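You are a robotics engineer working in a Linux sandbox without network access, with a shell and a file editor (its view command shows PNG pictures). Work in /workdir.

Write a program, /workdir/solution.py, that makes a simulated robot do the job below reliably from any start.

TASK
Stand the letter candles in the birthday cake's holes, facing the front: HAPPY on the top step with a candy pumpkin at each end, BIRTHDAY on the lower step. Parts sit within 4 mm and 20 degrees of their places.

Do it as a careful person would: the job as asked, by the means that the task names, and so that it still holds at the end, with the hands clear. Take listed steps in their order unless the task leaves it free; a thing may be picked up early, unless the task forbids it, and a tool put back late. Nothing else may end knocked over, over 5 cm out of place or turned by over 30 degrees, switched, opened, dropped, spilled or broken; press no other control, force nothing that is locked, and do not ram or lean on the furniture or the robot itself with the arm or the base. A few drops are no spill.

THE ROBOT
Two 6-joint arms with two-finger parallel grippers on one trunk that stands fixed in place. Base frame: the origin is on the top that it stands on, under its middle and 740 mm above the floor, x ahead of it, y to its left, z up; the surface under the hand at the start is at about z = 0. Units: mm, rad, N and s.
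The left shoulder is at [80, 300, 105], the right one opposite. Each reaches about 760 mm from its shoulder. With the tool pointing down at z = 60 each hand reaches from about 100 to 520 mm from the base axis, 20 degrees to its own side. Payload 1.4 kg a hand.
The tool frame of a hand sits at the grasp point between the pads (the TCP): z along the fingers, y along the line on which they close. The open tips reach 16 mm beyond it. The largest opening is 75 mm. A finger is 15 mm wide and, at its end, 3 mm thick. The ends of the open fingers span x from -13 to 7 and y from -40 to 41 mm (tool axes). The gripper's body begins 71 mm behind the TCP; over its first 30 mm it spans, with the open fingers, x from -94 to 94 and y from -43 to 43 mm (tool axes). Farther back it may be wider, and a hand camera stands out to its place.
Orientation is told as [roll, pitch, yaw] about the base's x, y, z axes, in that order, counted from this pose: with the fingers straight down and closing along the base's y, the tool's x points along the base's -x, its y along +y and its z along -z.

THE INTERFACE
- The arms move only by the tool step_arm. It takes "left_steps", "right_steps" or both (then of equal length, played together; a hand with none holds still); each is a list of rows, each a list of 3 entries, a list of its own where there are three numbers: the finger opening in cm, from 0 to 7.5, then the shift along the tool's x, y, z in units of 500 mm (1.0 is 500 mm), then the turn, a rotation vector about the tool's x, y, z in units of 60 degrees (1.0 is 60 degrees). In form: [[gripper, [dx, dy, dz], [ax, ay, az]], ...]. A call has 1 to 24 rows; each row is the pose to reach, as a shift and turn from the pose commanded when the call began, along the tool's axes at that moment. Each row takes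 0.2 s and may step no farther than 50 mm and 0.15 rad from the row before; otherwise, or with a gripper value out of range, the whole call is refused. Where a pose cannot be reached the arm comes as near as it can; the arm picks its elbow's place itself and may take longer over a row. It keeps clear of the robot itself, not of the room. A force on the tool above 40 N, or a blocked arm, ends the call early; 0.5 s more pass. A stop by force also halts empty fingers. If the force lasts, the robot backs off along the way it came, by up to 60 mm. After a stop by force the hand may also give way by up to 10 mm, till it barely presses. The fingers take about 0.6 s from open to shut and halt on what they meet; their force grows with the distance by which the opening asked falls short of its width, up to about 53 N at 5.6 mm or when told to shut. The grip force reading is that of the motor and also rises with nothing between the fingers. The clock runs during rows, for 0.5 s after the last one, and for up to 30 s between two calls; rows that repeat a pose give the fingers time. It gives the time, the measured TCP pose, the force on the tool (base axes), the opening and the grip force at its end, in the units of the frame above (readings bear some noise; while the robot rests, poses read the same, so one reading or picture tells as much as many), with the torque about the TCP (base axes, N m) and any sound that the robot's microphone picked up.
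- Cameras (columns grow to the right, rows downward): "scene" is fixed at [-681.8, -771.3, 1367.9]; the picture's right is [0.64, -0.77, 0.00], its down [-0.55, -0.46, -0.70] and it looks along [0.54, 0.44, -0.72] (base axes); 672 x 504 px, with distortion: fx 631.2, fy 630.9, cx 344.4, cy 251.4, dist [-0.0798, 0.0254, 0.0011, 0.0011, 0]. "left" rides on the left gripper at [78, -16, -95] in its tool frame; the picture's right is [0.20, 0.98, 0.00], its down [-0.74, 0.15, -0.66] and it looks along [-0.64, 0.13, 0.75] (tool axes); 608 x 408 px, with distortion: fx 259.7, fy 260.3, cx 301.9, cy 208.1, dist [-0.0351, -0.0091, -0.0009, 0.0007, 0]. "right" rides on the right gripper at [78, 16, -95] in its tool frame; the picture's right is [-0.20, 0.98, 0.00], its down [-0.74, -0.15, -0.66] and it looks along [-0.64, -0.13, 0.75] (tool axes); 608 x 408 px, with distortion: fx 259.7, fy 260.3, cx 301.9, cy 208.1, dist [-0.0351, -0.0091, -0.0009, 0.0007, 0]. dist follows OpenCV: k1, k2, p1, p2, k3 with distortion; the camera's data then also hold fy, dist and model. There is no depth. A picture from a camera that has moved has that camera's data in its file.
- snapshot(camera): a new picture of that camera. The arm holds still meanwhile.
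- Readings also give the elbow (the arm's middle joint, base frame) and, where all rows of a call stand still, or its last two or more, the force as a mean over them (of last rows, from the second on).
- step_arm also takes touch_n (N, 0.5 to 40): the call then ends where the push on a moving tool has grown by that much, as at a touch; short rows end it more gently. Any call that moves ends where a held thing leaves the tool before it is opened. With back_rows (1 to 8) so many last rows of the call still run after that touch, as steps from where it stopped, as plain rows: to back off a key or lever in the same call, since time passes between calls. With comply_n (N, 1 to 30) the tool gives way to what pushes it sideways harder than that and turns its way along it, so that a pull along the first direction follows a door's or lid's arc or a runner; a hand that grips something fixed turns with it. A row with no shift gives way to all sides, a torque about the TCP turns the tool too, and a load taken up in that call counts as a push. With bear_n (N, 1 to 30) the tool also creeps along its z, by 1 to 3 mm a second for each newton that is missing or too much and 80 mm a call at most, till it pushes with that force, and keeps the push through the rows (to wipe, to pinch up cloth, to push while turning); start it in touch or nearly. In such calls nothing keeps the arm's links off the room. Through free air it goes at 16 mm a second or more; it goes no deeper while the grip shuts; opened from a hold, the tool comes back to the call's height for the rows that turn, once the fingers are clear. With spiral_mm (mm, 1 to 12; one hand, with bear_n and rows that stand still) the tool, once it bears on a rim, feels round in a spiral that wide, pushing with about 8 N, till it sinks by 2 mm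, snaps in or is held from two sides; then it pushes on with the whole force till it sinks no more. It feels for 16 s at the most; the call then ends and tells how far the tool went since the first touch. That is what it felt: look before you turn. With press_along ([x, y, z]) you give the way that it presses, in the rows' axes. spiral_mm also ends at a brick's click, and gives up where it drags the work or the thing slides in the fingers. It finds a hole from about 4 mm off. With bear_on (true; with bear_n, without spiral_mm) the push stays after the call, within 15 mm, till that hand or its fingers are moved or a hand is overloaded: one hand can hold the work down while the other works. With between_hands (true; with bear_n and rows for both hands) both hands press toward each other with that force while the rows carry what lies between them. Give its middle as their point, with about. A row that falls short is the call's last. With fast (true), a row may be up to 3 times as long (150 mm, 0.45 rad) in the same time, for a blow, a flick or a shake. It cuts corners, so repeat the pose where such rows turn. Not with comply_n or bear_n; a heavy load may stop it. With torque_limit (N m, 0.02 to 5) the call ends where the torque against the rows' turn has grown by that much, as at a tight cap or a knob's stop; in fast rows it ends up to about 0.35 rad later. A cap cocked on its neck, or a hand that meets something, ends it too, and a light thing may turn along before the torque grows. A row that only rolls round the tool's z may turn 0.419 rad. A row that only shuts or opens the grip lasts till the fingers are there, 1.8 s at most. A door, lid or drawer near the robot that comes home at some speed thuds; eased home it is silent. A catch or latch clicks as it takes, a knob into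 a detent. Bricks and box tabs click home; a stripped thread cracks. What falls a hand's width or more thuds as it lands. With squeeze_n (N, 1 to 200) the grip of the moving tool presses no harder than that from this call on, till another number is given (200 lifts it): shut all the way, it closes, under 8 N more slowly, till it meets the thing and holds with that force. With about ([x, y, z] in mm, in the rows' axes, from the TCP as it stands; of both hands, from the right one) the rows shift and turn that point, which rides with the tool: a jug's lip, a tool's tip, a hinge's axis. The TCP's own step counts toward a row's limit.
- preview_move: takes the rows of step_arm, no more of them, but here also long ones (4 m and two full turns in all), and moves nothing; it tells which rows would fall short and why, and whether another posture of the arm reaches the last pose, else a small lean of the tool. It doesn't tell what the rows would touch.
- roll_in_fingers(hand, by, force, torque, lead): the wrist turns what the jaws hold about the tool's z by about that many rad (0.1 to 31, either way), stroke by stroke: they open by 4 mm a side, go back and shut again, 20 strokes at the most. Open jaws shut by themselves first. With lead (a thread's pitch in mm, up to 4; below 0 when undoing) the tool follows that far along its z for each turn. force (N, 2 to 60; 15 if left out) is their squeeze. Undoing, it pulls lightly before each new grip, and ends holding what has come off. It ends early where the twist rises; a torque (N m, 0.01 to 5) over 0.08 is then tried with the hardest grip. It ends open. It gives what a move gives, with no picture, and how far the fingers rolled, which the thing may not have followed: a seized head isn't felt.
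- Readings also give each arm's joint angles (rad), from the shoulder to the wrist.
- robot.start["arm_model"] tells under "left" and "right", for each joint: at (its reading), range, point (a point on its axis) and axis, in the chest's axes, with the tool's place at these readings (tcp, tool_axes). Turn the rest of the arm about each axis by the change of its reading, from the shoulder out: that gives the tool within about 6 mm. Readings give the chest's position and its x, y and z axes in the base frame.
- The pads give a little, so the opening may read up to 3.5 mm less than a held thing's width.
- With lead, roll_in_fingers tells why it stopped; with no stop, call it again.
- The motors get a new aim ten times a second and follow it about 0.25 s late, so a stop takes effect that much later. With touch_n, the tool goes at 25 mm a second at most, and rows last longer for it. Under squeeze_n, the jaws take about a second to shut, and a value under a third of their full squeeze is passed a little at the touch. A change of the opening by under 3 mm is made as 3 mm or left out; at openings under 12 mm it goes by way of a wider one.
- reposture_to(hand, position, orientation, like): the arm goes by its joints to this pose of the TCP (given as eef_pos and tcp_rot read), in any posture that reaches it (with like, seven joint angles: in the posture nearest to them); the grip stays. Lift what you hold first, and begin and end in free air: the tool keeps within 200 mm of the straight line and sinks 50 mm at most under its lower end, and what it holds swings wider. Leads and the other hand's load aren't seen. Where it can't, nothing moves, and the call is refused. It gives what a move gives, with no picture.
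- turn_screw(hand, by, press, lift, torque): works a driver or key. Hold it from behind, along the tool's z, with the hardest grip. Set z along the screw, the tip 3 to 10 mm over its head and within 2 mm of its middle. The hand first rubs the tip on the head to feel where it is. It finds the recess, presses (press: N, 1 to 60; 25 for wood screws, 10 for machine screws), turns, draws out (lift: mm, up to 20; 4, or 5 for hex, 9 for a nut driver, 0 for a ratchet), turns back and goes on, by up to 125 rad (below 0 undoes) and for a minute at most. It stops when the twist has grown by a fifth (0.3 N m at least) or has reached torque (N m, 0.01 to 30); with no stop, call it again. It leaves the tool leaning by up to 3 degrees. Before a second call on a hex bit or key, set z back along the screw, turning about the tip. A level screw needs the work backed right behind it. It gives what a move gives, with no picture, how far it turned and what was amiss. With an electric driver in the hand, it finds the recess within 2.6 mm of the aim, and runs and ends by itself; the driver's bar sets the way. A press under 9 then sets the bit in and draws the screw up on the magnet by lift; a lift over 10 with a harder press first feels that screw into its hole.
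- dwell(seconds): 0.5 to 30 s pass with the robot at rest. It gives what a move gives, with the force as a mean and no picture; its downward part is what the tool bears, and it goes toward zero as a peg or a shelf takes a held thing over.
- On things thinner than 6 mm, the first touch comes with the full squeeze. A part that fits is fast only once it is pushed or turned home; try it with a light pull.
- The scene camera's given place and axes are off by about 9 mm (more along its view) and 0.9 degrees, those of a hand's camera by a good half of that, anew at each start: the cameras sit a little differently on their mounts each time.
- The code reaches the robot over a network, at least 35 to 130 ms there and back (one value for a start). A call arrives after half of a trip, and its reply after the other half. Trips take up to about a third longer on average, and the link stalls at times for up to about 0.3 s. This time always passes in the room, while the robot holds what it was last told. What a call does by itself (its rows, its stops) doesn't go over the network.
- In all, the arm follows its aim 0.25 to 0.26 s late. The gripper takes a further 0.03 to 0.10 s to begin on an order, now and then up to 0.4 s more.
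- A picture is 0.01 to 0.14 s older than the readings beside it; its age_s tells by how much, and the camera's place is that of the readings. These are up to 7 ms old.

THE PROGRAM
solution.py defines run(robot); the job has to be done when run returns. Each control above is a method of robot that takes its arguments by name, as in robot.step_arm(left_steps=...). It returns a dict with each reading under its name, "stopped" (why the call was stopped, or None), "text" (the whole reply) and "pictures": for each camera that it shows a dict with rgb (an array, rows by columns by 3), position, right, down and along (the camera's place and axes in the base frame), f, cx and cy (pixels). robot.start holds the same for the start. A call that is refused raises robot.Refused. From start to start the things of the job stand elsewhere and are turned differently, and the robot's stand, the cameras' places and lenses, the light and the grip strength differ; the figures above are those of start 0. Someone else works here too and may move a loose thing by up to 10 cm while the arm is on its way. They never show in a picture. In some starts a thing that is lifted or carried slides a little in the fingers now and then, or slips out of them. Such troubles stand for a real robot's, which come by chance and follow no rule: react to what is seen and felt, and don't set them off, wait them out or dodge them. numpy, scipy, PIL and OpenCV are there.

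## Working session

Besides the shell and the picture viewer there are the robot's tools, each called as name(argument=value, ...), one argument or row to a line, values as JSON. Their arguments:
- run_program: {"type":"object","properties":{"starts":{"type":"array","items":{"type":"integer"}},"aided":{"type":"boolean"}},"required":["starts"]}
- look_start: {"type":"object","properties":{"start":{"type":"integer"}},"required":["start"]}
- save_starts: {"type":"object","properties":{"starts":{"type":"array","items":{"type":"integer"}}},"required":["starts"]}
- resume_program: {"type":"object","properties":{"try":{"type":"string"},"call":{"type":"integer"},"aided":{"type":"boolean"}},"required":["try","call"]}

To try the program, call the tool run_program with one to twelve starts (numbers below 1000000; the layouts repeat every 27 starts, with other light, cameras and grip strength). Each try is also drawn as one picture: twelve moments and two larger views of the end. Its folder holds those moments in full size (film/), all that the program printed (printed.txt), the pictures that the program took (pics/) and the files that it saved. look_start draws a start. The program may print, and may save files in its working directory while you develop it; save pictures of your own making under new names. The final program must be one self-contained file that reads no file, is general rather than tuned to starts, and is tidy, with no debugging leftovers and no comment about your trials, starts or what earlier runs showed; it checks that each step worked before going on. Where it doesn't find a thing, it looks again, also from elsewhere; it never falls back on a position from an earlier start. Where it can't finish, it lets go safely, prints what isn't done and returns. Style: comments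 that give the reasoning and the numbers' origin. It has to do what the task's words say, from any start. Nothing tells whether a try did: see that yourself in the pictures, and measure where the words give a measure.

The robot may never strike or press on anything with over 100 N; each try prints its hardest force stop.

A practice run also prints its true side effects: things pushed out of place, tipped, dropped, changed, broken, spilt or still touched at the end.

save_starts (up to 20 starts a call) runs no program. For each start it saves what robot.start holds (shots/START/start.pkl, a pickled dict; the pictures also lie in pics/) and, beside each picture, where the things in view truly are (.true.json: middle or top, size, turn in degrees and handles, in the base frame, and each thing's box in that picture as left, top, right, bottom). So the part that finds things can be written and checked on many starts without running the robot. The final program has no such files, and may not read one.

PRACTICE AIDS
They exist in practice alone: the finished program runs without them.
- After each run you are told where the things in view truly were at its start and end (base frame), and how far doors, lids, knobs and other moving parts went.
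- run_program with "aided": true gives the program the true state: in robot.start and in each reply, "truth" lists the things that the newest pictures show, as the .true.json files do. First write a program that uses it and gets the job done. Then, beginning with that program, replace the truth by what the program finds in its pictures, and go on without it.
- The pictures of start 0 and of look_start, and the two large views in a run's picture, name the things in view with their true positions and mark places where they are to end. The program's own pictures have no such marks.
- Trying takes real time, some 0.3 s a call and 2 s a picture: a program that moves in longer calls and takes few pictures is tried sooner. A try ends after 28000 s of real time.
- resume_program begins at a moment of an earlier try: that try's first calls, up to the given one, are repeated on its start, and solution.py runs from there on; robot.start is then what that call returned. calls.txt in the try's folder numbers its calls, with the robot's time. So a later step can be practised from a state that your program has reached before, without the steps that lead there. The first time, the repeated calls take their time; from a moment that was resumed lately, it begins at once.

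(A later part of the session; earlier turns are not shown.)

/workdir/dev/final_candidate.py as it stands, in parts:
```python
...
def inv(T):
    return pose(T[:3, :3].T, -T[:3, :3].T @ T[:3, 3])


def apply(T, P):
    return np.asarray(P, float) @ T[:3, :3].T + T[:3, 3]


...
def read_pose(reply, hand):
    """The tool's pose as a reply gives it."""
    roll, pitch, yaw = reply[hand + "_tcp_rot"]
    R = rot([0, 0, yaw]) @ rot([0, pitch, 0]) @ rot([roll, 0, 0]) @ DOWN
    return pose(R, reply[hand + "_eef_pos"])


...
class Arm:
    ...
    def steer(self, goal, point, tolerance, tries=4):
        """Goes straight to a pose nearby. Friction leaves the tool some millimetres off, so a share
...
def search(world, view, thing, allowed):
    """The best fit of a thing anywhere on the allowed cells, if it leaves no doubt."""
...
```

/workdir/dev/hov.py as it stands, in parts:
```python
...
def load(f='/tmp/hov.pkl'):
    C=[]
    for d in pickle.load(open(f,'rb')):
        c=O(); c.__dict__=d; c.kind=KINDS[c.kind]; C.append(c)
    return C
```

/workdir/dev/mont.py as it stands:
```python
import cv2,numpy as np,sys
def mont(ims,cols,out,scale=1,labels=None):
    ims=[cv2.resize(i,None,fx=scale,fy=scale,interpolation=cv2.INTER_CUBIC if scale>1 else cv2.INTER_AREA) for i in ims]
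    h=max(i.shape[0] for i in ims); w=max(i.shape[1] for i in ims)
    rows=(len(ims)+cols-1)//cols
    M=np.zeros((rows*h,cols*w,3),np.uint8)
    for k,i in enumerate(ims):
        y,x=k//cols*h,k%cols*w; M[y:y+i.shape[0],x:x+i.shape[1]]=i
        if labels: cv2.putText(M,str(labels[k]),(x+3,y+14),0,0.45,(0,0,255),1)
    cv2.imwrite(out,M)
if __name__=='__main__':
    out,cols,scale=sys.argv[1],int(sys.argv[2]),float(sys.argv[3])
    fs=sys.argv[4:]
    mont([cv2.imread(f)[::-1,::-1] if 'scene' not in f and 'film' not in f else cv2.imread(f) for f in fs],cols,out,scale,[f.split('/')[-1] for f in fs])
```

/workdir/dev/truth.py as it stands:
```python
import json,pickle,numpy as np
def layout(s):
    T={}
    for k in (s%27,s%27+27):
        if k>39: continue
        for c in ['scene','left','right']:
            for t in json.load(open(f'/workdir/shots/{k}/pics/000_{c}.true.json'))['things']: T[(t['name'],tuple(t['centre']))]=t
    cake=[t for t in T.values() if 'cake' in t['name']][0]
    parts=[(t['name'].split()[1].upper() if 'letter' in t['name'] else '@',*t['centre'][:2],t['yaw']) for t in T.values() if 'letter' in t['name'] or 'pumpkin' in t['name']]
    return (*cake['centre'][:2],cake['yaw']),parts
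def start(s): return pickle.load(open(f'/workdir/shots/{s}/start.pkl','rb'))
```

View /workdir/view/a.png

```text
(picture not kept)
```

```bash
cd /workdir; cat src/80_plan.py
```

```text
# --------------------------------------------------------------------------------------
# Planning: what is in the way, paths, and which grips take a part to its hole
# --------------------------------------------------------------------------------------

HOVER = SPIKE + 13  # the lift at which a spike, or the fingers' ends, are well clear
MARGIN = 18.0  # on long moves the tool cuts corners and trails its command by half of that
TILTS = np.array([0, 8, 14, 20, 26, 32, 38]) * DEG
# The robot's camera pole and the arms' pedestals
POSTS = Shape([turned([(52, 0), (52, 50)], 8), turned([(35, 0), (35, 500)], 8)]
              + [turned([(55, 0), (55, 140)], 8) + (60, y, 0) for y in (300, -300)], 25)


class Room:
    """Everything that an arm must not touch, but for one part. limbs are those of the other arm.
    The robot stops by itself up to 16 mm from its posts and 43 mm from the other arm, so these
    get a wider berth, or a share of it."""

    def __init__(self, world, without=None, limbs=(), share=1.0):
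        self.failed = world.failed
        standing = [(thing.pose, thing.model.shape, 0) for thing in world.things]
        # The instruction card stands behind the things and leans back by 30 degrees.
        self.rear = max([apply(T, shape.points)[:, 0].max() for T, shape, _ in standing], default=300)
        standing += [(np.eye(4), POSTS, 16 * share)] + [(T, shape, 34 * share) for T, shape in limbs]
        self.large = [(inv(T), shape, berth) for T, shape, berth in standing]
        standing += [(part.pose, part.kind.bulk, 0) for part in world.parts if part is not without and part.on]
        self.points = np.concatenate([apply(T, shape.points) for T, shape, _ in standing])
        self.berths = np.concatenate([np.full(len(shape.points), berth) for _, shape, berth in standing])

    def clearance(self, T, shape):
        own = apply(T, shape.points)
        gaps = [own[:, 2].min(), (self.rear - own[:, 0] + own[:, 2] * math.tan(30 * DEG)).min() + 20]
        gaps += [thing.distance(apply(back, own)).min() - berth for back, thing, berth in self.large]
        near = np.maximum(own.min(axis=0) - self.points, self.points - own.max(axis=0)).max(axis=1) < 30 + self.berths
        if near.any():
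            gaps.append((shape.distance(apply(inv(T), self.points[near])) - self.berths[near]).min())
        return min(gaps)

    def clearance_of(self, arm, q):
        """From the forearm on; the upper arm stays over its own pedestal."""
        return min(self.clearance(T, shape) for T, shape in arm.body(q)[1:])


def lowest(arm, q):
    """The height of the lowest point of the hand and its load."""
    return min(apply(T, shape.points)[:, 2].min() for T, shape in arm.body(q)[2:])


def way_up(arm, q, height):
    """Postures about 5 mm apart, from q until the hand and its load are MARGIN over a height.
    The tool rises straight while the wrist allows it. Then the shoulder lifts it, or the elbow
    where that would draw the wrist too near the turret."""
    way = [q]
    while len(way) < 70 and lowest(arm, q) < height + MARGIN:
        tool = arm.kin.tool(q)
        if arm.spare(raised(tool, 5)) > min(0.03, arm.spare(tool) - 0.003):
            q = arm.kin.angles(raised(tool, 5))
        else:
            q = q - 0.015 * np.eye(6)[1 if arm.kin.radius(q) > 80 else 2]
        way.append(q)
    return np.array(way)


def stages(arm, tool, height):
    """Tool poses on the way up from one to over a height, closer together at the low end."""
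    way = way_up(arm, arm.reach(tool), height)
    return [arm.kin.tool(way[k]) for k in np.unique(np.minimum([1, 2, 4, 7, 11, 16, 22, 30, 70], len(way) - 1))]


def path_to(room, arm, goal):
    """Up, across and down again, or None. The way across lies over the height of the decorated
    cake everywhere, since things may be moved meanwhile."""
    start = arm.true_angles()
    up, down = way_up(arm, start, Cake.height), way_up(arm, goal, Cake.height)

    def free(path, end):
        needed = min(MARGIN, room.clearance_of(arm, end)) - MARGIN / 2
        return all(room.clearance_of(arm, q) > needed for q in path)

    if not (free(up[::3], start) and free(down[::3], goal)):
        return None
    tighter = min(up[-1], down[-1], key=lambda q: room.clearance_of(arm, q))
    swing, straight = np.linspace(up[-1], down[-1], 121), arm.kin.between(up[-1], down[-1], 121)
    arch = np.outer(np.sin(np.linspace(0, math.pi, 121)), (0, 0.6, 0.5, 0, 0, 0))
    for rise in (0, 0.1, 0.2, 0.35):
        for across in (swing - rise * arch, straight - rise * arch):
            if all(lowest(arm, q) > Cake.height + MARGIN / 2 and arm.kin.radius(q) > 40 for q in across[::4]) \
                    and free(across[::4], tighter):
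                return np.r_[up, across, down[::-1]]
    return None


def grip(kind, turn, tilt):
    """The tool's pose in a standing part's frame: the fingers close on its two faces (turn 0 or
    pi), and lean along them with the camera going down. The pads' middle is 10 mm past the TCP."""
    return pose(rot([0, 0, turn]) @ DOWN @ rot([0, -tilt, 0]), kind.middle) @ pose(p=(0, 0, -10))


def open_for(kind):
    """Room for the tool's error on each side, with the fingers still clear of the next row of holes."""
    return round(kind.thickness + 15)


def grip_cost(room, arm, kind, tool):
    """How awkward it is to take or leave a part with this tool pose; infinite if it can't be done."""
    spare = min(arm.spare(T) for T in (tool, raised(tool, HOVER)))
    if spare < 0.02:
        return math.inf
    gap = min(room.clearance(tool, hand(round(opening), arm.side)) for opening in (kind.thickness, open_for(kind)))
    if gap < 2:
        return math.inf
    # A move costs 10. As much is added near a joint's end, for a narrow gap, or where a try failed.
    failures = sum(max(0, 20 - apart(tool, other)) for other in room.failed)
    return 60 * max(0, 0.12 - spare) + 1.2 * max(0, 8 - gap) + failures


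def next_move(world, part, hole):
    """The best route of a part to a hole of the cake (with None, to any free hole): its cost and
    its first move (arm, grip, thing, the part's pose on that thing). Where no single grip serves
    at both ends, the part is stood in a free hole on the way, at any yaw, and taken anew: twice
    at the most."""
    room, kind, known = Room(world, part), part.kind, {}
    yaws = np.arange(-5, 7) * 30 * DEG

    def costs(T, grips):
        for arm, grasp, _ in grips:
            tool = T @ grasp
            key = arm, (tool.round(2) + 0).tobytes()
            if key not in known:
                known[key] = grip_cost(room, arm, kind, tool)
            yield known[key]

    def table(stops, grips):
        return np.array([list(costs(thing.pose @ seat, grips)) for thing, seat in stops])

    def best(stops, onward):
        total = table(stops, firsts) + [price for _, _, price in firsts] + onward[:, None]
        stop, first = np.unravel_index(total.argmin(), total.shape)
        return total[stop, first], (*firsts[first][:2], *stops[stop])

    # At about 20 degrees the hand's camera sees the spike, and the fingers stand clear of neighbours.
    grips = [(arm, grip(kind, turn, tilt), 10 + 8 * abs(tilt - 20 * DEG))
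             for arm in world.arms for turn in (yaws if kind is Pumpkin else (0, math.pi)) for tilt in TILTS]
    firsts = [(arm, inv(part.local), 10.0) for arm in world.arms if arm.held is part] \
        or [(arm, grasp, price + cost) for (arm, grasp, price), cost in zip(grips, costs(part.pose, grips))
            if cost < math.inf]
    if not firsts:
        return math.inf, None
    stops = [(thing, thing.seat(index, yaw))
             for thing in world.things for index in world.free_holes(thing, part) for yaw in yaws
             # In another of its own holes it would seem to be set out of its order.
             if thing is not world.cake or index == hole or WANTED[index] != kind.name]
    extra = np.array([0 if thing is world.cake else 3 for thing, _ in stops])  # blocks have narrower holes
    if hole is None:
        return best(stops, extra)
    # A pumpkin is round, so it may arrive at any yaw. A letter stands askew only to save moves.
    turns, skews = (yaws, np.abs(yaws)) if kind is Pumpkin else (np.array([0, 6, -6, 12, -12]) * DEG,
                                                                 np.array([0, 6, 6, 30, 30]))
    goals = [(world.cake, world.cake.seat(hole, yaw)) for yaw in turns]
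    direct = best(goals, skews)
    if direct[0] < 21:  # two moves never cost less
        return direct
    at_stop, prices = table(stops, grips), np.array([price for _, _, price in grips])
    onward = extra + (at_stop + prices + (table(goals, grips) + skews[:, None]).min(axis=0)).min(axis=1)
    onward = np.minimum(onward, extra + (at_stop + prices + (at_stop + onward[:, None]).min(axis=0)).min(axis=1))
    return min(direct, best(stops, onward), key=lambda route: route[0])


def in_place(world, part, hole):
    """Of the 20 degrees that a letter may be turned, 4 are left for the error of measuring it."""
    return (part.on is world.cake and part.kind.name == WANTED[hole] and part.hole == hole
            and (part.kind is Pumpkin or abs(yaw_of(part.local)) < 16 * DEG))


def filled(world, hole):
    return any(in_place(world, part, hole) for part in world.parts)


def choose_move(world, hole):
    """The next move toward filling a hole, as (part, arm, grip, thing, pose), or None."""
    name = WANTED[hole]
    spare = [arm.held for arm in world.arms if arm.held] or [
        part for part in world.parts
        if part.kind.name == name and not any(in_place(world, part, other) for other in ORDER)
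        and world.slips[part.on, part.kind] < 2]  # one that stays behind twice is stuck, and is not forced
    later = [other for other in ORDER if WANTED[other] == name and other != hole and not filled(world, other)]
    routes = []
    for part in spare:
        cost, move = next_move(world, part, hole)
        if len(spare) == 2 and later and cost < math.inf:
            # Its twin must get to the other hole later, when the cake has few holes left to stop at.
            future, twin = copy.copy(world), spare[1 - spare.index(part)]
            future.parts = [Part(KINDS[WANTED[other]], world.cake, world.cake.seat(other))
                            for other in ORDER[:ORDER.index(later[0])]]
            cost += min(next_move(future, twin, later[0])[0], 150)
        DBG("route", hole, part, cost)
        routes.append((cost, part, move))
    cost, part, move = min(routes, key=lambda route: route[0], default=(math.inf, None, None))
    DBG("move", hole, part, cost, move)
    return (part, *move) if cost < math.inf else None


def posture(arm, bearing, radius, z, lean, roll):
    """From the TCP's bearing (degrees, outward), radius and height, and the tool's lean and roll."""
    turret = rot([0, 0, arm.side * bearing * DEG])
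    return arm.kin.angles(pose(turret @ rot([0, -lean * DEG, 0]) @ rot([0, 0, arm.side * roll * DEG]) @ DOWN,
                               np.r_[arm.kin.base, z] + radius * turret[:, 0]))


@functools.cache
def postures_to_look(arm):
    """A spread of postures with room at every joint, and the base's pose in the camera at each."""
    postures = [posture(arm, *stand) for stand in itertools.product(
        range(-100, 76, 10), range(130, 620, 50), (130, 190, 250), range(5, 66, 15), range(-120, 121, 30))]
    postures = [q for q in postures if arm.kin.spare(q) > 0.12 and q[1] > -35 * DEG]
    return np.array(postures), np.array([inv(arm.kin.tool(q) @ arm.given_mount) for q in postures])


def lookouts(room, arm, points, face, tried, screens):
    """Postures, as (worth, posture, the camera's place), that show the points large and nearly
    along +-face past the screens, well away from the places that were tried. Best first."""
    postures, backs = postures_to_look(arm)
    P = np.einsum("nij,kj->nki", backs[:, :3, :3], points) + backs[:, None, :3, 3]
    x, y = P[..., 0] / P[..., 2], P[..., 1] / P[..., 2]
    # Well inside the picture, and off the wedge that the shut fingers fill below its middle
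    shown = (P[..., 2] > 0) & (np.abs(x) < 0.9) & (np.abs(y) < 0.58) & (y < 1.2 * np.abs(x) - 0.18)
    far = np.linalg.norm(P, axis=2)
    along = np.abs(np.einsum("nij,j,nki->nk", backs[:, :3, :3], face, P)) / far
    worth = shown * (0.4 + along) / np.maximum(far, 190)
    eyes = -np.einsum("nij,ni->nj", backs[:, :3, :3], backs[:, :3, 3])
    for eye in tried:
        worth *= np.clip(np.linalg.norm(eyes - eye, axis=1, keepdims=True) / 120, 0, 1)
    options = []
    for k in np.argsort(-worth.mean(axis=1))[:1500]:
        options.sort(key=lambda option: -option[0])
        while options and options[0][0] >= worth[k].mean():
            yield options.pop(0)
        seen = np.mean(worth[k] * ~hidden(eyes[k], points, screens)) * np.mean(shown[k])
        if seen > 0 and room.clearance_of(arm, postures[k]) > MARGIN + 7:
            options.append((seen, postures[k], eyes[k]))
    yield from options
```

```bash
cd /workdir; cat src/60_arm.py; cat dev/sh.py dev/dbg.py
```

```text
# --------------------------------------------------------------------------------------
# An arm: moving it, and what is known of its errors
# --------------------------------------------------------------------------------------

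SQUEEZE = 32  # N: a spike that catches in its hole pulls with the block's weight, and must not slide
MOST_LEAD = np.repeat([10, 2.5 * DEG], 3)  # twice what friction holds back


class Trouble(Exception):
    """A step did not work, or something is not as the plan took it to be."""


class Arm:
    """Poses are those at which the tool truly stands, as far as its errors are known, except read and aim."""
    def __init__(self, robot, name):
        self.robot, self.name = robot, name
        self.kin = Kinematics(robot.start["arm_model"][name], np.array(robot.start["chest position"]))
        self.side = 1 if name == "left" else -1
        self.bias = np.eye(4)  # from its readings to the tool poses that its pictures tell
        self.note(robot.start)
        self.given_mount = inv(self.read) @ Picture(robot.start["pictures"][name]).read
        self.errors = np.zeros(15)  # offsets of six joints and of the camera, and three joints' sag
        self.opening = self.width
        self.aim = self.read  # the commanded pose
        self.lead = np.zeros(6)  # how far the command runs ahead of where the tool is to be
        self.held = self.hold = None  # the part in its fingers, and how it sits there
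        self.other = None  # the second arm
        self.casts = []

    def note(self, reply):
        self.read = read_pose(reply, self.name) @ self.bias
        self.width = reply[self.name + "_width"]
        self.joints = list(reply[self.name + "_joint angles"])
        self.push = reply[self.name + "_force"][2]  # upward, on the tool

    @property
    def mount(self):
        return self.given_mount @ nudge(self.errors[6:12])

    @staticmethod
    def loads(q):
        """The weight's lever on the shoulder, the elbow and the wrist's bend, each about 1."""
        upper, fore, hand = np.sin(np.cumsum(q[1:4]))
        return np.array([upper + 0.7 * fore - 0.3 * hand, fore - 0.5 * hand, -hand])

    def offsets(self, q):
        return self.errors[:6] + np.r_[0, self.errors[12:] * self.loads(q), 0, 0]

    def true_angles(self):
        q = self.kin.angles(self.read)
        return q + self.offsets(q)

    def tool(self):
        return self.kin.tool(self.true_angles())

    def as_read(self, q):
        """The readings at which the joints truly stand at q."""
        return q - self.offsets(q - self.offsets(q))

    def spare(self, T):
        """The room that the joints have left at a tool pose; their ends go by their readings."""
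        q = self.kin.angles(T)
        return -1.0 if q is None else self.kin.spare(q - self.offsets(q))

    def reach(self, T):
        """The joint angles for a tool pose that has to be reached."""
        if self.spare(T) < -0.02:
            raise Trouble(f"the {self.name} arm can't reach")
        return self.kin.angles(T)

    def body(self, q):
        """The upper arm, the forearm, the hand and its load in a posture, as (pose, shape)."""
        tool, points, axes = self.kin.chain(q)
        solids = []
        for a, b in zip(points[1:3], points[2:4]):
            length = np.linalg.norm(b - a)
            along = (b - a) / length
            solids.append((pose(np.c_[np.cross(axes[1], along), axes[1], along], a), limb(round(length))))
        solids.append((tool, hand(round(self.opening), self.side)))
        return solids + [(tool @ part.local, CARRIED) for part in [self.held] if part]

    def send(self, poses, rest=0, **options):
        """Commands a row for each pose (more where they are far apart), and rest more that stand still."""
        poses = [T for A, B in zip([self.aim] + poses, poses) for T in steps(A, B, 45, 0.14)] + [poses[-1]] * rest
        for first in range(0, len(poses), 24):
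            shifts = [six(inv(self.aim) @ T) for T in poses[first:first + 24]]
            rows = [[min(self.opening / 10, 7.5), (x[:3] / 500).tolist(), (x[3:] / (60 * DEG)).tolist()]
                    for x in shifts]
            try:
                reply = self.robot.step_arm(**{self.name + "_steps": rows}, **options)
            except self.robot.Refused as refusal:
                raise Trouble(f"a move of the {self.name} arm was refused: {refusal}") from refusal
            self.note(reply)
            self.aim = end = self.aim @ nudge(shifts[-1])
            if reply["stopped"]:  # that resets the commanded poses of both arms
                self.other.anchor()
            if reply["stopped"] or "out of reach" in reply["text"]:
                self.anchor()
                if reply["stopped"] or apart(self.read, end) > 12:  # friction alone leaves nearly that much
                    raise Trouble(f"the {self.name} arm was stopped: {reply['stopped'] or 'out of reach'}")
            if self.held and not self.grips(self.held.kind):
                raise Trouble(f"the {self.held.kind.name} has slipped out of the fingers")

    def grips(self, kind):
        return -4 < self.width - kind.thickness < 3  # the pads give a little

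    def follow(self, path):
        """Goes along a finely spaced list of postures, in rows of up to 35 mm and 0.11 rad."""
        poses = [self.kin.tool(self.as_read(q)) for q in path]
        rows = [self.aim]
        for here, ahead in zip(poses, poses[1:]):
            step = six(inv(rows[-1]) @ ahead)
            if np.linalg.norm(step[:3]) > 35 or np.linalg.norm(step[3:]) > 0.11:
                rows.append(here)
        self.lead = np.zeros(6)
        self.send(rows[1:] + poses[-1:], rest=2)

    def steer(self, goal, point, tolerance, tries=4):
        """Goes straight to a pose nearby. Friction leaves the tool some millimetres off, so a share
        of what is missing is added to the command until a point of the tool is within tolerance."""
        wanted = self.kin.tool(self.as_read(self.reach(goal))) @ pose(p=point)
        for _ in range(tries):
            command = pose(rot(self.lead[3:]) @ wanted[:3, :3], wanted[:3, 3] + self.lead[:3]) @ pose(p=-point)
            self.send(steps(self.aim, command, 12, 0.07), rest=1)
            got = self.read @ pose(p=point)
            miss = np.r_[wanted[:3, 3] - got[:3, 3], rotvec(wanted[:3, :3] @ got[:3, :3].T)]
            self.lead += miss * np.repeat([0.6, 0.4], 3)  # higher gains overshoot where a joint breaks loose
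            self.lead = np.clip(self.lead, -MOST_LEAD, MOST_LEAD)
            if np.linalg.norm(miss[:2]) < tolerance and abs(miss[2]) < tolerance + 1:
                break
        DBG("steer", miss[:3])

    def fingers(self, opening):
        self.opening = opening
        self.send([self.aim], rest=1, squeeze_n=SQUEEZE)

    def anchor(self):
        """Rows count from the commanded pose, which is never reported: this sets it anew."""
        R = self.read[:3, :3] @ DOWN
        turn = [math.atan2(R[2, 1], R[2, 2]), -math.asin(R[2, 0]), math.atan2(R[1, 0], R[0, 0])]
        self.aim, self.lead = self.read, np.zeros(6)
        with contextlib.suppress(self.robot.Refused):  # then the reading is the best guess
            self.note(self.robot.reposture_to(hand=self.name, position=self.read[:3, 3].tolist(),
                                              orientation=turn, like=self.joints))

    def look(self):
        view = View(self, self.robot.snapshot(camera=self.name)["pictures"][self.name])
        # given_mount bears the noise of one reading, up to 1 mm. A running mean takes that out.
        change = nudge(six(inv(self.read) @ view.read @ inv(self.given_mount)) / min(len(self.casts), 10))
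        self.bias, self.read = self.bias @ change, self.read @ change
        return view


class View(Picture):
    """A picture from a hand, with the arm's posture and the things that were found in it."""

    def __init__(self, arm, data):
        super().__init__(data)
        self.arm, self.opening = arm, round(min(arm.width, 75))
        self.angles = arm.kin.angles(self.read @ inv(arm.given_mount))
        self.other_arm = arm.other.body(arm.other.true_angles())
        self.found = {}
        arm.casts.append(self.cast)
        self.cast = np.median(arm.casts[:5], axis=0)  # in later, closer views the gripper mirrors the things

    @property
    def camera(self):
        return self.arm.kin.tool(self.angles + self.arm.offsets(self.angles)) @ self.arm.mount

    def pose_of(self, thing):
        return self.found[thing].T if thing in self.found else inv(self.camera) @ thing.pose

    def silhouette(self, T, shape, corner, size):
        """Draws a shape into the part of the picture with that corner and size."""
        mask = np.zeros(4 * size[::-1], np.float32)  # four times as fine, as OpenCV fills a little wide
        for solid in shape.solids:
            uv = np.round(4 * (self.px(apply(T, solid)) - corner) + 1.5).astype(np.int32)
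            cv2.fillConvexPoly(mask, cv2.convexHull(uv), 1.0)
        return cv2.resize(mask, tuple(size), interpolation=cv2.INTER_AREA)
import pickle,sys,numpy as np
np.set_printoptions(precision=1,suppress=True,linewidth=200)
run=sys.argv[1]; a,b=map(int,sys.argv[2:4]); L=pickle.load(open(f'/workdir/runs/{run}/log.pkl','rb'))
for i in range(a,b+1):
    n,k,r=L[i]
    if n=='snapshot': print(i,n,k); continue
    h='left' if 'left_steps' in k or k.get('hand')=='left' else 'right'
    rows=k.get(h+'_steps')
    print(i,n[:4],h[0],r['time_s'],r[h+'_eef_pos'],np.degrees(r[h+'_tcp_rot']),'F',r[h+'_force'],'w',r[h+'_width'],r[h+'_finger_force'],*((len(rows),np.array(rows[-1][1])*500,np.array(rows[-1][2])*60) if rows else ()),(r['stopped'] or '')[:60], r.get('sound') or '')


# ---- development output
np.set_printoptions(precision=1,suppress=True,linewidth=200)
_NOTES=[]; _MISS=np.zeros(3)
def _n(): return len(REC.log)-1 if 'REC' in globals() else 0
def DBG(what,*a):
    if what=='look':
        v,=a; v.call=_n(); print(f'[{_n()}] look',v.arm.name,' '.join(f"{t.model.name}:{f.met}/{f.seen}@{t.place[0]:.0f},{t.place[1]:.0f},{t.place[2]/DEG:.0f}" for t,f in v.found.items()))
        _NOTES.append(dict(what='look',call=_n(),arm=v.arm.name,mount=v.arm.mount,camera=v.camera,opening=v.opening,found={t.model.name:f.T for t,f in v.found.items()},held=v.arm.held and (v.arm.held.kind.name,v.arm.held.local)))
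    elif what=='confirm':
        v,p,f,mir=a; print(f'    confirm {"FLIPPED " if mir else ""}{p.kind.name} {f.met}/{f.seen}',f.moved[:3],f.moved[3:]/DEG)
        _NOTES.append(dict(what='confirm',call=v.call,kind=p.kind.name,T=f.T,mount=v.arm.mount,opening=v.opening))
    elif what=='hold':
        turn,shift,doubt,left=a; print(f'      hold turn {turn/DEG:.1f} shift',shift,'left',left,end=' ')
    elif what=='route': pass
    elif what=='steer': _MISS[:]=a[0]
    elif what=='second': print(f'[{_n()}]  second',a[0],a[1],a[2][:3],a[2][3:]/DEG)
    elif what=='survey':
        w,=a; print('parts',' '.join(f'{p.kind.name}{p.hole}/{yaw_of(p.local)/DEG:.0f}' for p in w.parts),'places',len(w.places))
        for m in w.arms: print(m.name,m.errors[:6]/DEG,m.errors[6:9],m.errors[9:]/DEG)
    elif what=='move':
        hole,p,cost,mv=a
        print(f'[{_n()}] MOVE hole {hole} {p.kind.name} cost {cost:.1f}',*((mv[0].name,'tilt %.0f'%(math.acos(min(1,-mv[1][2,2]))/DEG),mv[2].model.name,mv[3][:3,3],round(yaw_of(mv[3])/DEG)) if mv else ())) if p else print("no route to",hole)
    elif what=='closed':
        m,miss,before=a; print(f'[{_n()}]  closed width {m.width} miss',miss,'y %.1f'%before[1,3])
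    elif what=='pair':
        w,own,side,p,th,seat=a
        def vs(v): return dict(call=v.call,arm=v.arm.name,mount=v.arm.mount,camera=v.camera,opening=v.opening,cast=v.cast,other=[T for T,_ in v.other_arm],expect=w.expect(v,th.place),fit=(v.found[th].T,v.found[th].spread) if th in v.found else None,poses=[v.pose_of(t) for t in w.things])
        _NOTES.append(dict(what='pair',call=own.call,own=vs(own),side=vs(side),kind=p.kind.name,local=p.local,seat=seat,thing=w.things.index(th),places=[t.place.copy() for t in w.things],parts=[(q.kind.name,w.things.index(q.on),q.local) for q in w.parts if q.on]))
    elif what=='hover': print('    hover shift',a[2])
    elif what=='down': print(f'[{_n()}] h{a[0]:.0f} steer',a[1],'tip',a[2],f'doubt {a[3]:.1f} F',a[4])
    else: print(f'[{_n()}]',what,*a)
```

```bash
cd /workdir/dev; cat > sinks.py <<'EOF'
from boot import *
import re
rows=[]
for d in sorted(glob.glob('/workdir/runs/02[478]_*')):
    try: L=pickle.load(open(d+'/log.pkl','rb'))
    except Exception as e: print(d,e); continue
    txt=open(d+'/printed.txt',errors='ignore').read().split('\n')
    for i,l in enumerate(txt):
        if 'MOVE' in l: mv=l
        m=re.search(r'\[(\d+)\] h-2 steer.*tip \[(.*?)\]',l)
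        if m and 'sink' in txt[i+1]:
            c=int(m[1]); tip=np.array(m[2].split(),float); calls=[]
            for l2 in txt[i+1:i+6]:
                m2=re.match(r'\[(\d+)\] sink (\d+) (\S+)',l2)
                if m2: calls.append((int(m2[1]),int(m2[2]),float(m2[3])))
            h='left' if 'left_steps' in L[calls[0][0]][1] else 'right'
            T0=read_pose(L[c-2][2],h); loc=apply(inv(T0),T0[:3,3]+10*T0[:3,2]-(0,0,40))
            P=[apply(read_pose(L[k][2],h),loc)-apply(T0,loc) for k,_,_ in calls]
            Tend=read_pose(L[calls[-1][0]+1][2],h)
            base=np.array([80,300 if h=='left' else -300]); rad=np.linalg.norm(T0[:2,3]-base)
            rows.append(dict(run=os.path.basename(d),c=c,tip=tip,P=np.array(P),F=[x[2] for x in calls],H=[x[1] for x in calls],rad=rad,mv=mv,drop=apply(Tend,loc)-apply(T0,loc)-P[-1]))
pickle.dump(rows,open('sinks.pkl','wb'))
print(len(rows))
z1=np.array([r['tip'][2]+r['P'][0,2] for r in rows]); print('tip z after first step pct',np.percentile(z1,[0,1,10,50,90,99,100]))
print('tip z at check',np.percentile([r['tip'][2] for r in rows],[0,1,10,50,90,99,100]))
lat=np.array([np.linalg.norm(r['P'][0,:2]) for r in rows]); print('lateral first',np.percentile(lat,[50,90,99,100]))
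end=np.array([r['tip'][2]+r['P'][-1,2]+(18 if r['H'][0]==13 else 22) for r in rows]); print('end height',np.percentile(end,[0,1,10,50,90,99,100]))
print('drop',np.percentile([r['drop'][2] for r in rows],[0,1,10,50,90,100]))
print('maxF',np.percentile([max(r['F']) for r in rows],[50,90,99,100]))
print('rad',np.percentile([r['rad'] for r in rows],[10,50,90,99,100]))
for r,z,e,l in zip(rows,z1,end,lat):
    if z>-1.5 or e>6 or max(r['F'])>5 or l>2.6 or r['drop'][2]<-3: print(r['run'],r['c'],'rad %.0f'%r['rad'],r['tip'],'z',np.round(r['tip'][2]+r['P'][:,2],1),'lat',np.round(np.linalg.norm(r['P'][:,:2],axis=1),1),'F',r['F'],'drop %.1f'%r['drop'][2],r['H'][0])
EOF
python sinks.py
```

```text
505
tip z after first step pct [-8.9  -7.63 -6.04 -4.69 -3.32 -1.89  1.4 ]
tip z at check [-4.8 -4.4 -3.1 -1.9 -0.7  0.1  1.4]
lateral first [0.82 1.71 2.92 4.81]
end height [-0.1   0.6   2.09  3.01  3.99  5.32 19.4 ]
drop [-8.1  -2.19 -1.14 -0.2   0.25  6.33]
maxF [3.  3.9 4.8 6.1]
rad [271.09 363.26 448.44 504.57 552.31]
024_start108 724 rad 343 [-1.1 -1.2 -0.7] z [-2.1] lat [1.2] F [6.0] drop 6.3 13
024_start109 286 rad 436 [ 1.   1.3 -0.2] z [ -5.9  -7.7  -8.1 -14.  -15.2] lat [2.9 2.8 2.9 2.5 2. ] F [3.9, 4.2, 1.8, 2.9, 2.6] drop -0.3 13
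024_start133 360 rad 320 [ 1.9 -0.7 -1. ] z [ -5.1  -7.5 -10.  -11.7 -16.4] lat [2.9 2.9 3.1 2.9 2.8] F [2.9, 4.1, 2.8, 2.5, 2.6] drop -0.4 13
024_start133 643 rad 413 [-0.2  0.1 -0.9] z [ -1.3  -7.4  -9.  -11.8 -14.6] lat [2.1 0.8 0.8 1.  0.4] F [-1.8, 1.9, 0.2, -3.7, -2.5] drop -0.5 13
027_start140 573 rad 273 [ 0.4 -0.2 -2.4] z [ -5.9  -7.4  -9.9 -12.3 -15.2] lat [2.7 1.8 1.5 1.  0.9] F [0.8, 2.0, 1.3, 1.4, 1.2] drop -0.0 13
027_start148 163 rad 464 [ 0.6 -1.2 -4.4] z [ -2.   -5.1 -11.  -12.5 -14.6] lat [2.9 1.1 1.  1.1 0.3] F [-2.8, 1.9, 2.0, 2.7, 2.5] drop -0.2 13
027_start149 1037 rad 507 [-1.1  0.  -2.3] z [ -2.   -9.5 -10.8 -13.8 -12.4] lat [3.4 1.7 0.9 1.  1.5] F [-2.6, 2.8, 2.3, 2.4, -2.9] drop 0.1 13
027_start150 771 rad 378 [-0.5 -0.9 -2.4] z [ -3.3  -6.9  -9.  -11.6 -14.8] lat [1.4 1.5 1.3 1.4 0.9] F [-2.2, 1.4, 2.2, 3.0, 2.6] drop -3.1 13
028_start141 1042 rad 404 [-0.7  0.7 -1. ] z [ -3.7  -6.3  -8.9 -13.8 -15.3] lat [2.9 2.1 1.6 1.4 1.3] F [3.5, 2.8, 3.4, 2.9, -1.7] drop -0.8 13
028_start141 1344 rad 552 [ 0.1 -1.1 -4.6] z [  0.9  -2.4  -6.4  -7.6 -10.9] lat [4.8 3.  3.  3.  3.2] F [-3.7, 1.9, -0.2, 5.1, 6.1] drop -8.1 13
028_start141 1660 rad 459 [-0.2  0.4 -0.1] z [ -5.2  -7.4  -9.7  -9.7 -16.2] lat [3.  3.1 3.2 3.2 3.7] F [2.2, 3.8, 2.5, -3.1, 2.8] drop 0.4 13
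028_start142 137 rad 469 [-1.   0.4 -0.5] z [ -5.4  -6.1 -10.  -11.9 -14.7] lat [3.1 3.2 2.1 2.2 2. ] F [3.6, 3.9, 3.3, 3.9, 3.6] drop -0.5 13
028_start142 964 rad 351 [-0.9  0.2 -1. ] z [ -6.   -7.8  -9.2 -11.6 -14.6] lat [3.1 2.7 2.  2.3 2. ] F [1.5, 1.9, 1.9, 3.0, 1.8] drop -0.5 13
028_start157 335 rad 224 [-1.2 -0.5  1.4] z [1.4] lat [0.] F [-0.7] drop 0.0 13
```

```bash
cd /workdir; for d in runs/028_*; do echo "== $d $(grep -c MOVE $d/printed.txt) moves"; grep -aE "Trying|Stopped|Not done|All 15|Trace|^calls" $d/printed.txt; done; cat src/70_world.py
```

```text
== runs/028_start141 24 moves
Trying again: the A does not show in its hole
Trying again: the H does not show where it stood
Not done: A (lower step)
calls 1770 real 4555 cpu 768 peak MB 283
== runs/028_start142 17 moves
Trying again: the P stands otherwise than planned
All 15 parts stand in their holes.
calls 1128 real 2821 cpu 492 peak MB 277
== runs/028_start153 7 moves
Not done: A (top step), P (top step), pumpkin (top step), B (lower step), R (lower step), D (lower step), A (lower step), Y (lower step)
calls 538 real 1794 cpu 380 peak MB 311
== runs/028_start155 17 moves
Trying again: the R stands otherwise than planned
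Trying again: the R stands otherwise than planned
All 15 parts stand in their holes.
calls 1007 real 2611 cpu 436 peak MB 276
== runs/028_start156 22 moves
All 15 parts stand in their holes.
calls 1525 real 3545 cpu 591 peak MB 286
== runs/028_start157 18 moves
Trying again: the left arm was stopped: out of reach
Trying again: the pumpkin stands otherwise than planned
All 15 parts stand in their holes.
calls 1120 real 2848 cpu 473 peak MB 272
== runs/028_start158 17 moves
All 15 parts stand in their holes.
calls 1122 real 2746 cpu 427 peak MB 273
== runs/028_start163 20 moves
Trying again: the pumpkin does not show where it stood
Trying again: the left arm was stopped: stopped in row 2 (left hand): the held thing left the tool; the commanded pose is now the measured one
Trying again: the left arm was stopped: stopped in row 1 (left hand): the held thing left the tool; the commanded pose is now the measured one
Not done: pumpkin (top step)
calls 1230 real 3659 cpu 510 peak MB 275
== runs/028_start173 20 moves
All 15 parts stand in their holes.
calls 1361 real 3478 cpu 612 peak MB 282
== runs/028_start181 15 moves
All 15 parts stand in their holes.
calls 1036 real 2670 cpu 441 peak MB 271


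# --------------------------------------------------------------------------------------
# What is where. The arms' readings are off by degrees, so the offsets of their joints and
# cameras are worked out together with the places of the things, from all sightings so far.
# --------------------------------------------------------------------------------------

def spread_of(*sigmas):
    """The covariance of independent errors with these standard deviations."""
    return np.diag(np.square(sigmas))


class Thing:
    """The cake or a block. Each time it is found moved, it gets a new place."""

    def __init__(self, model):
        self.model = model
        self.place = None  # x, y, yaw
        self.inspected = False  # whether the parts on it have been looked for

    @property
    def pose(self):
        return upright(*self.place)

    def seat(self, hole, yaw=0.0):
        """The pose, in this thing's frame, of a part that stands in a hole."""
        return pose(rot([0, 0, yaw]), self.model.holes[hole] + self.model.seat * UP)


class Part:
    """A candle or a pumpkin. local is its pose in the frame of what it stands on or, while it is
    held, of the tool."""

    def __init__(self, kind, on, local):
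        self.kind, self.on, self.local = kind, on, local

    @property
    def pose(self):
        return self.on.pose @ self.local

    @property
    def hole(self):
        """The hole that it stands in, if any."""
        off = np.linalg.norm(self.on.model.holes + self.on.model.seat * UP - self.local[:3, 3], axis=1)
        return int(off.argmin()) if off.min() < 5 else None


class World:
    """The things, the parts, and the sightings from which their places follow."""
    # Standard deviations of an arm's errors (see Arm.errors), from the robot's description
    ERRORS = np.r_[[2.2 * DEG] * 6, [4.5] * 3, [0.35 * DEG] * 3, [1.0 * DEG] * 3]

    def __init__(self, arms):
        self.arms = arms
        arms[0].other, arms[1].other = arms[::-1]
        self.places, self.sightings = [], []
        self.cake, self.blocks, self.parts = Thing(Cake), [], []
        self.failed = []  # the tool poses that were aimed at when something went wrong
        self.slips = collections.Counter()  # for each (thing, kind) that was taken and lost
        self.spread = np.diag(np.tile(self.ERRORS, len(arms)) ** 2)

    @property
    def things(self):
        return [thing for thing in [self.cake] + self.blocks if thing.place is not None]

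    @property
    def missing(self):
        """The names of the parts that have not been found."""
        return list(collections.Counter(WANTED) - collections.Counter(part.kind.name for part in self.parts))

    def is_free(self, thing, spot, without=None):
        return all(np.linalg.norm(spot - part.local[:3, 3]) > 20
                   for part in self.parts if part.on is thing and part is not without)

    def free_holes(self, thing, without=None):
        return [i for i, hole in enumerate(thing.model.holes) if self.is_free(thing, hole, without)]

    def predict(self, arm, angles, place):
        """A thing's pose in an arm's camera (of the tool, without place), how it depends on
        the unknowns, and the covariance that play in the joints and the fit add to it."""
        count = len(self.ERRORS)
        J = np.zeros((6, count * len(self.arms) + 3 * len(self.places)))
        own = J[:, count * self.arms.index(arm):]
        tool, points, axes = arm.kin.chain(angles + arm.offsets(angles))
        where = tool if place is None else upright(*place)
        T = inv(tool @ arm.mount) @ where
        own[:, 6:12] = -adjoint(inv(T))
        if place is not None:
            own[:, :6] = -adjoint(inv(where)) @ np.c_[np.cross(points, axes), axes].T
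            own[:, 12:15] = own[:, 1:4] * arm.loads(angles)
            column = count * len(self.arms) + 3 * [p is place for p in self.places].index(True)
            J[:2, column:column + 2], J[5, column + 2] = where[:2, :2].T, 1
        play = own[:, :12] * np.r_[[0.12 * DEG] * 6, [0.4] * 3, [0.08 * DEG] * 3]
        return T, J, play @ play.T

    def record(self, view, place, fit):
        """Adds a sighting and solves for all the unknowns again (Gauss-Newton)."""
        self.sightings.append((view.arm, view.angles, place, fit))
        count = len(self.ERRORS)
        for _ in range(5):
            now = np.concatenate([arm.errors for arm in self.arms] + [np.zeros(3)] * len(self.places))
            sigma = np.concatenate([self.ERRORS] * len(self.arms) + [(100, 100, 1)] * len(self.places))
            A, b = np.diag(sigma ** -2.0), -now / sigma ** 2
            for arm, angles, where, seen in self.sightings:
                T, J, play = self.predict(arm, angles, where)
                soften = np.linalg.inv(np.eye(6) + seen.info @ play)
                A += J.T @ soften @ seen.info @ J
                b += J.T @ soften @ (seen.pull - seen.info @ six(inv(seen.T) @ T))
            self.spread = np.linalg.inv(A)
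            step = self.spread @ b
            for i, arm in enumerate(self.arms):
                arm.errors += step[count * i:count * (i + 1)]
            for where, change in zip(self.places, step[count * len(self.arms):].reshape(-1, 3)):
                where += change
            if np.abs(step / sigma).max() < 0.05:
                break

    def new_place(self, T, sigma=100.0):
        self.places.append(np.array([T[0, 3], T[1, 3], yaw_of(T)]))
        self.spread = np.pad(self.spread, (0, 3))
        self.spread[-3:, -3:] = spread_of(sigma, sigma, sigma / 100)
        return self.places[-1]

    def expect(self, view, place):
        T, J, play = self.predict(view.arm, view.angles, place)
        return T, J @ self.spread @ J.T + play
```

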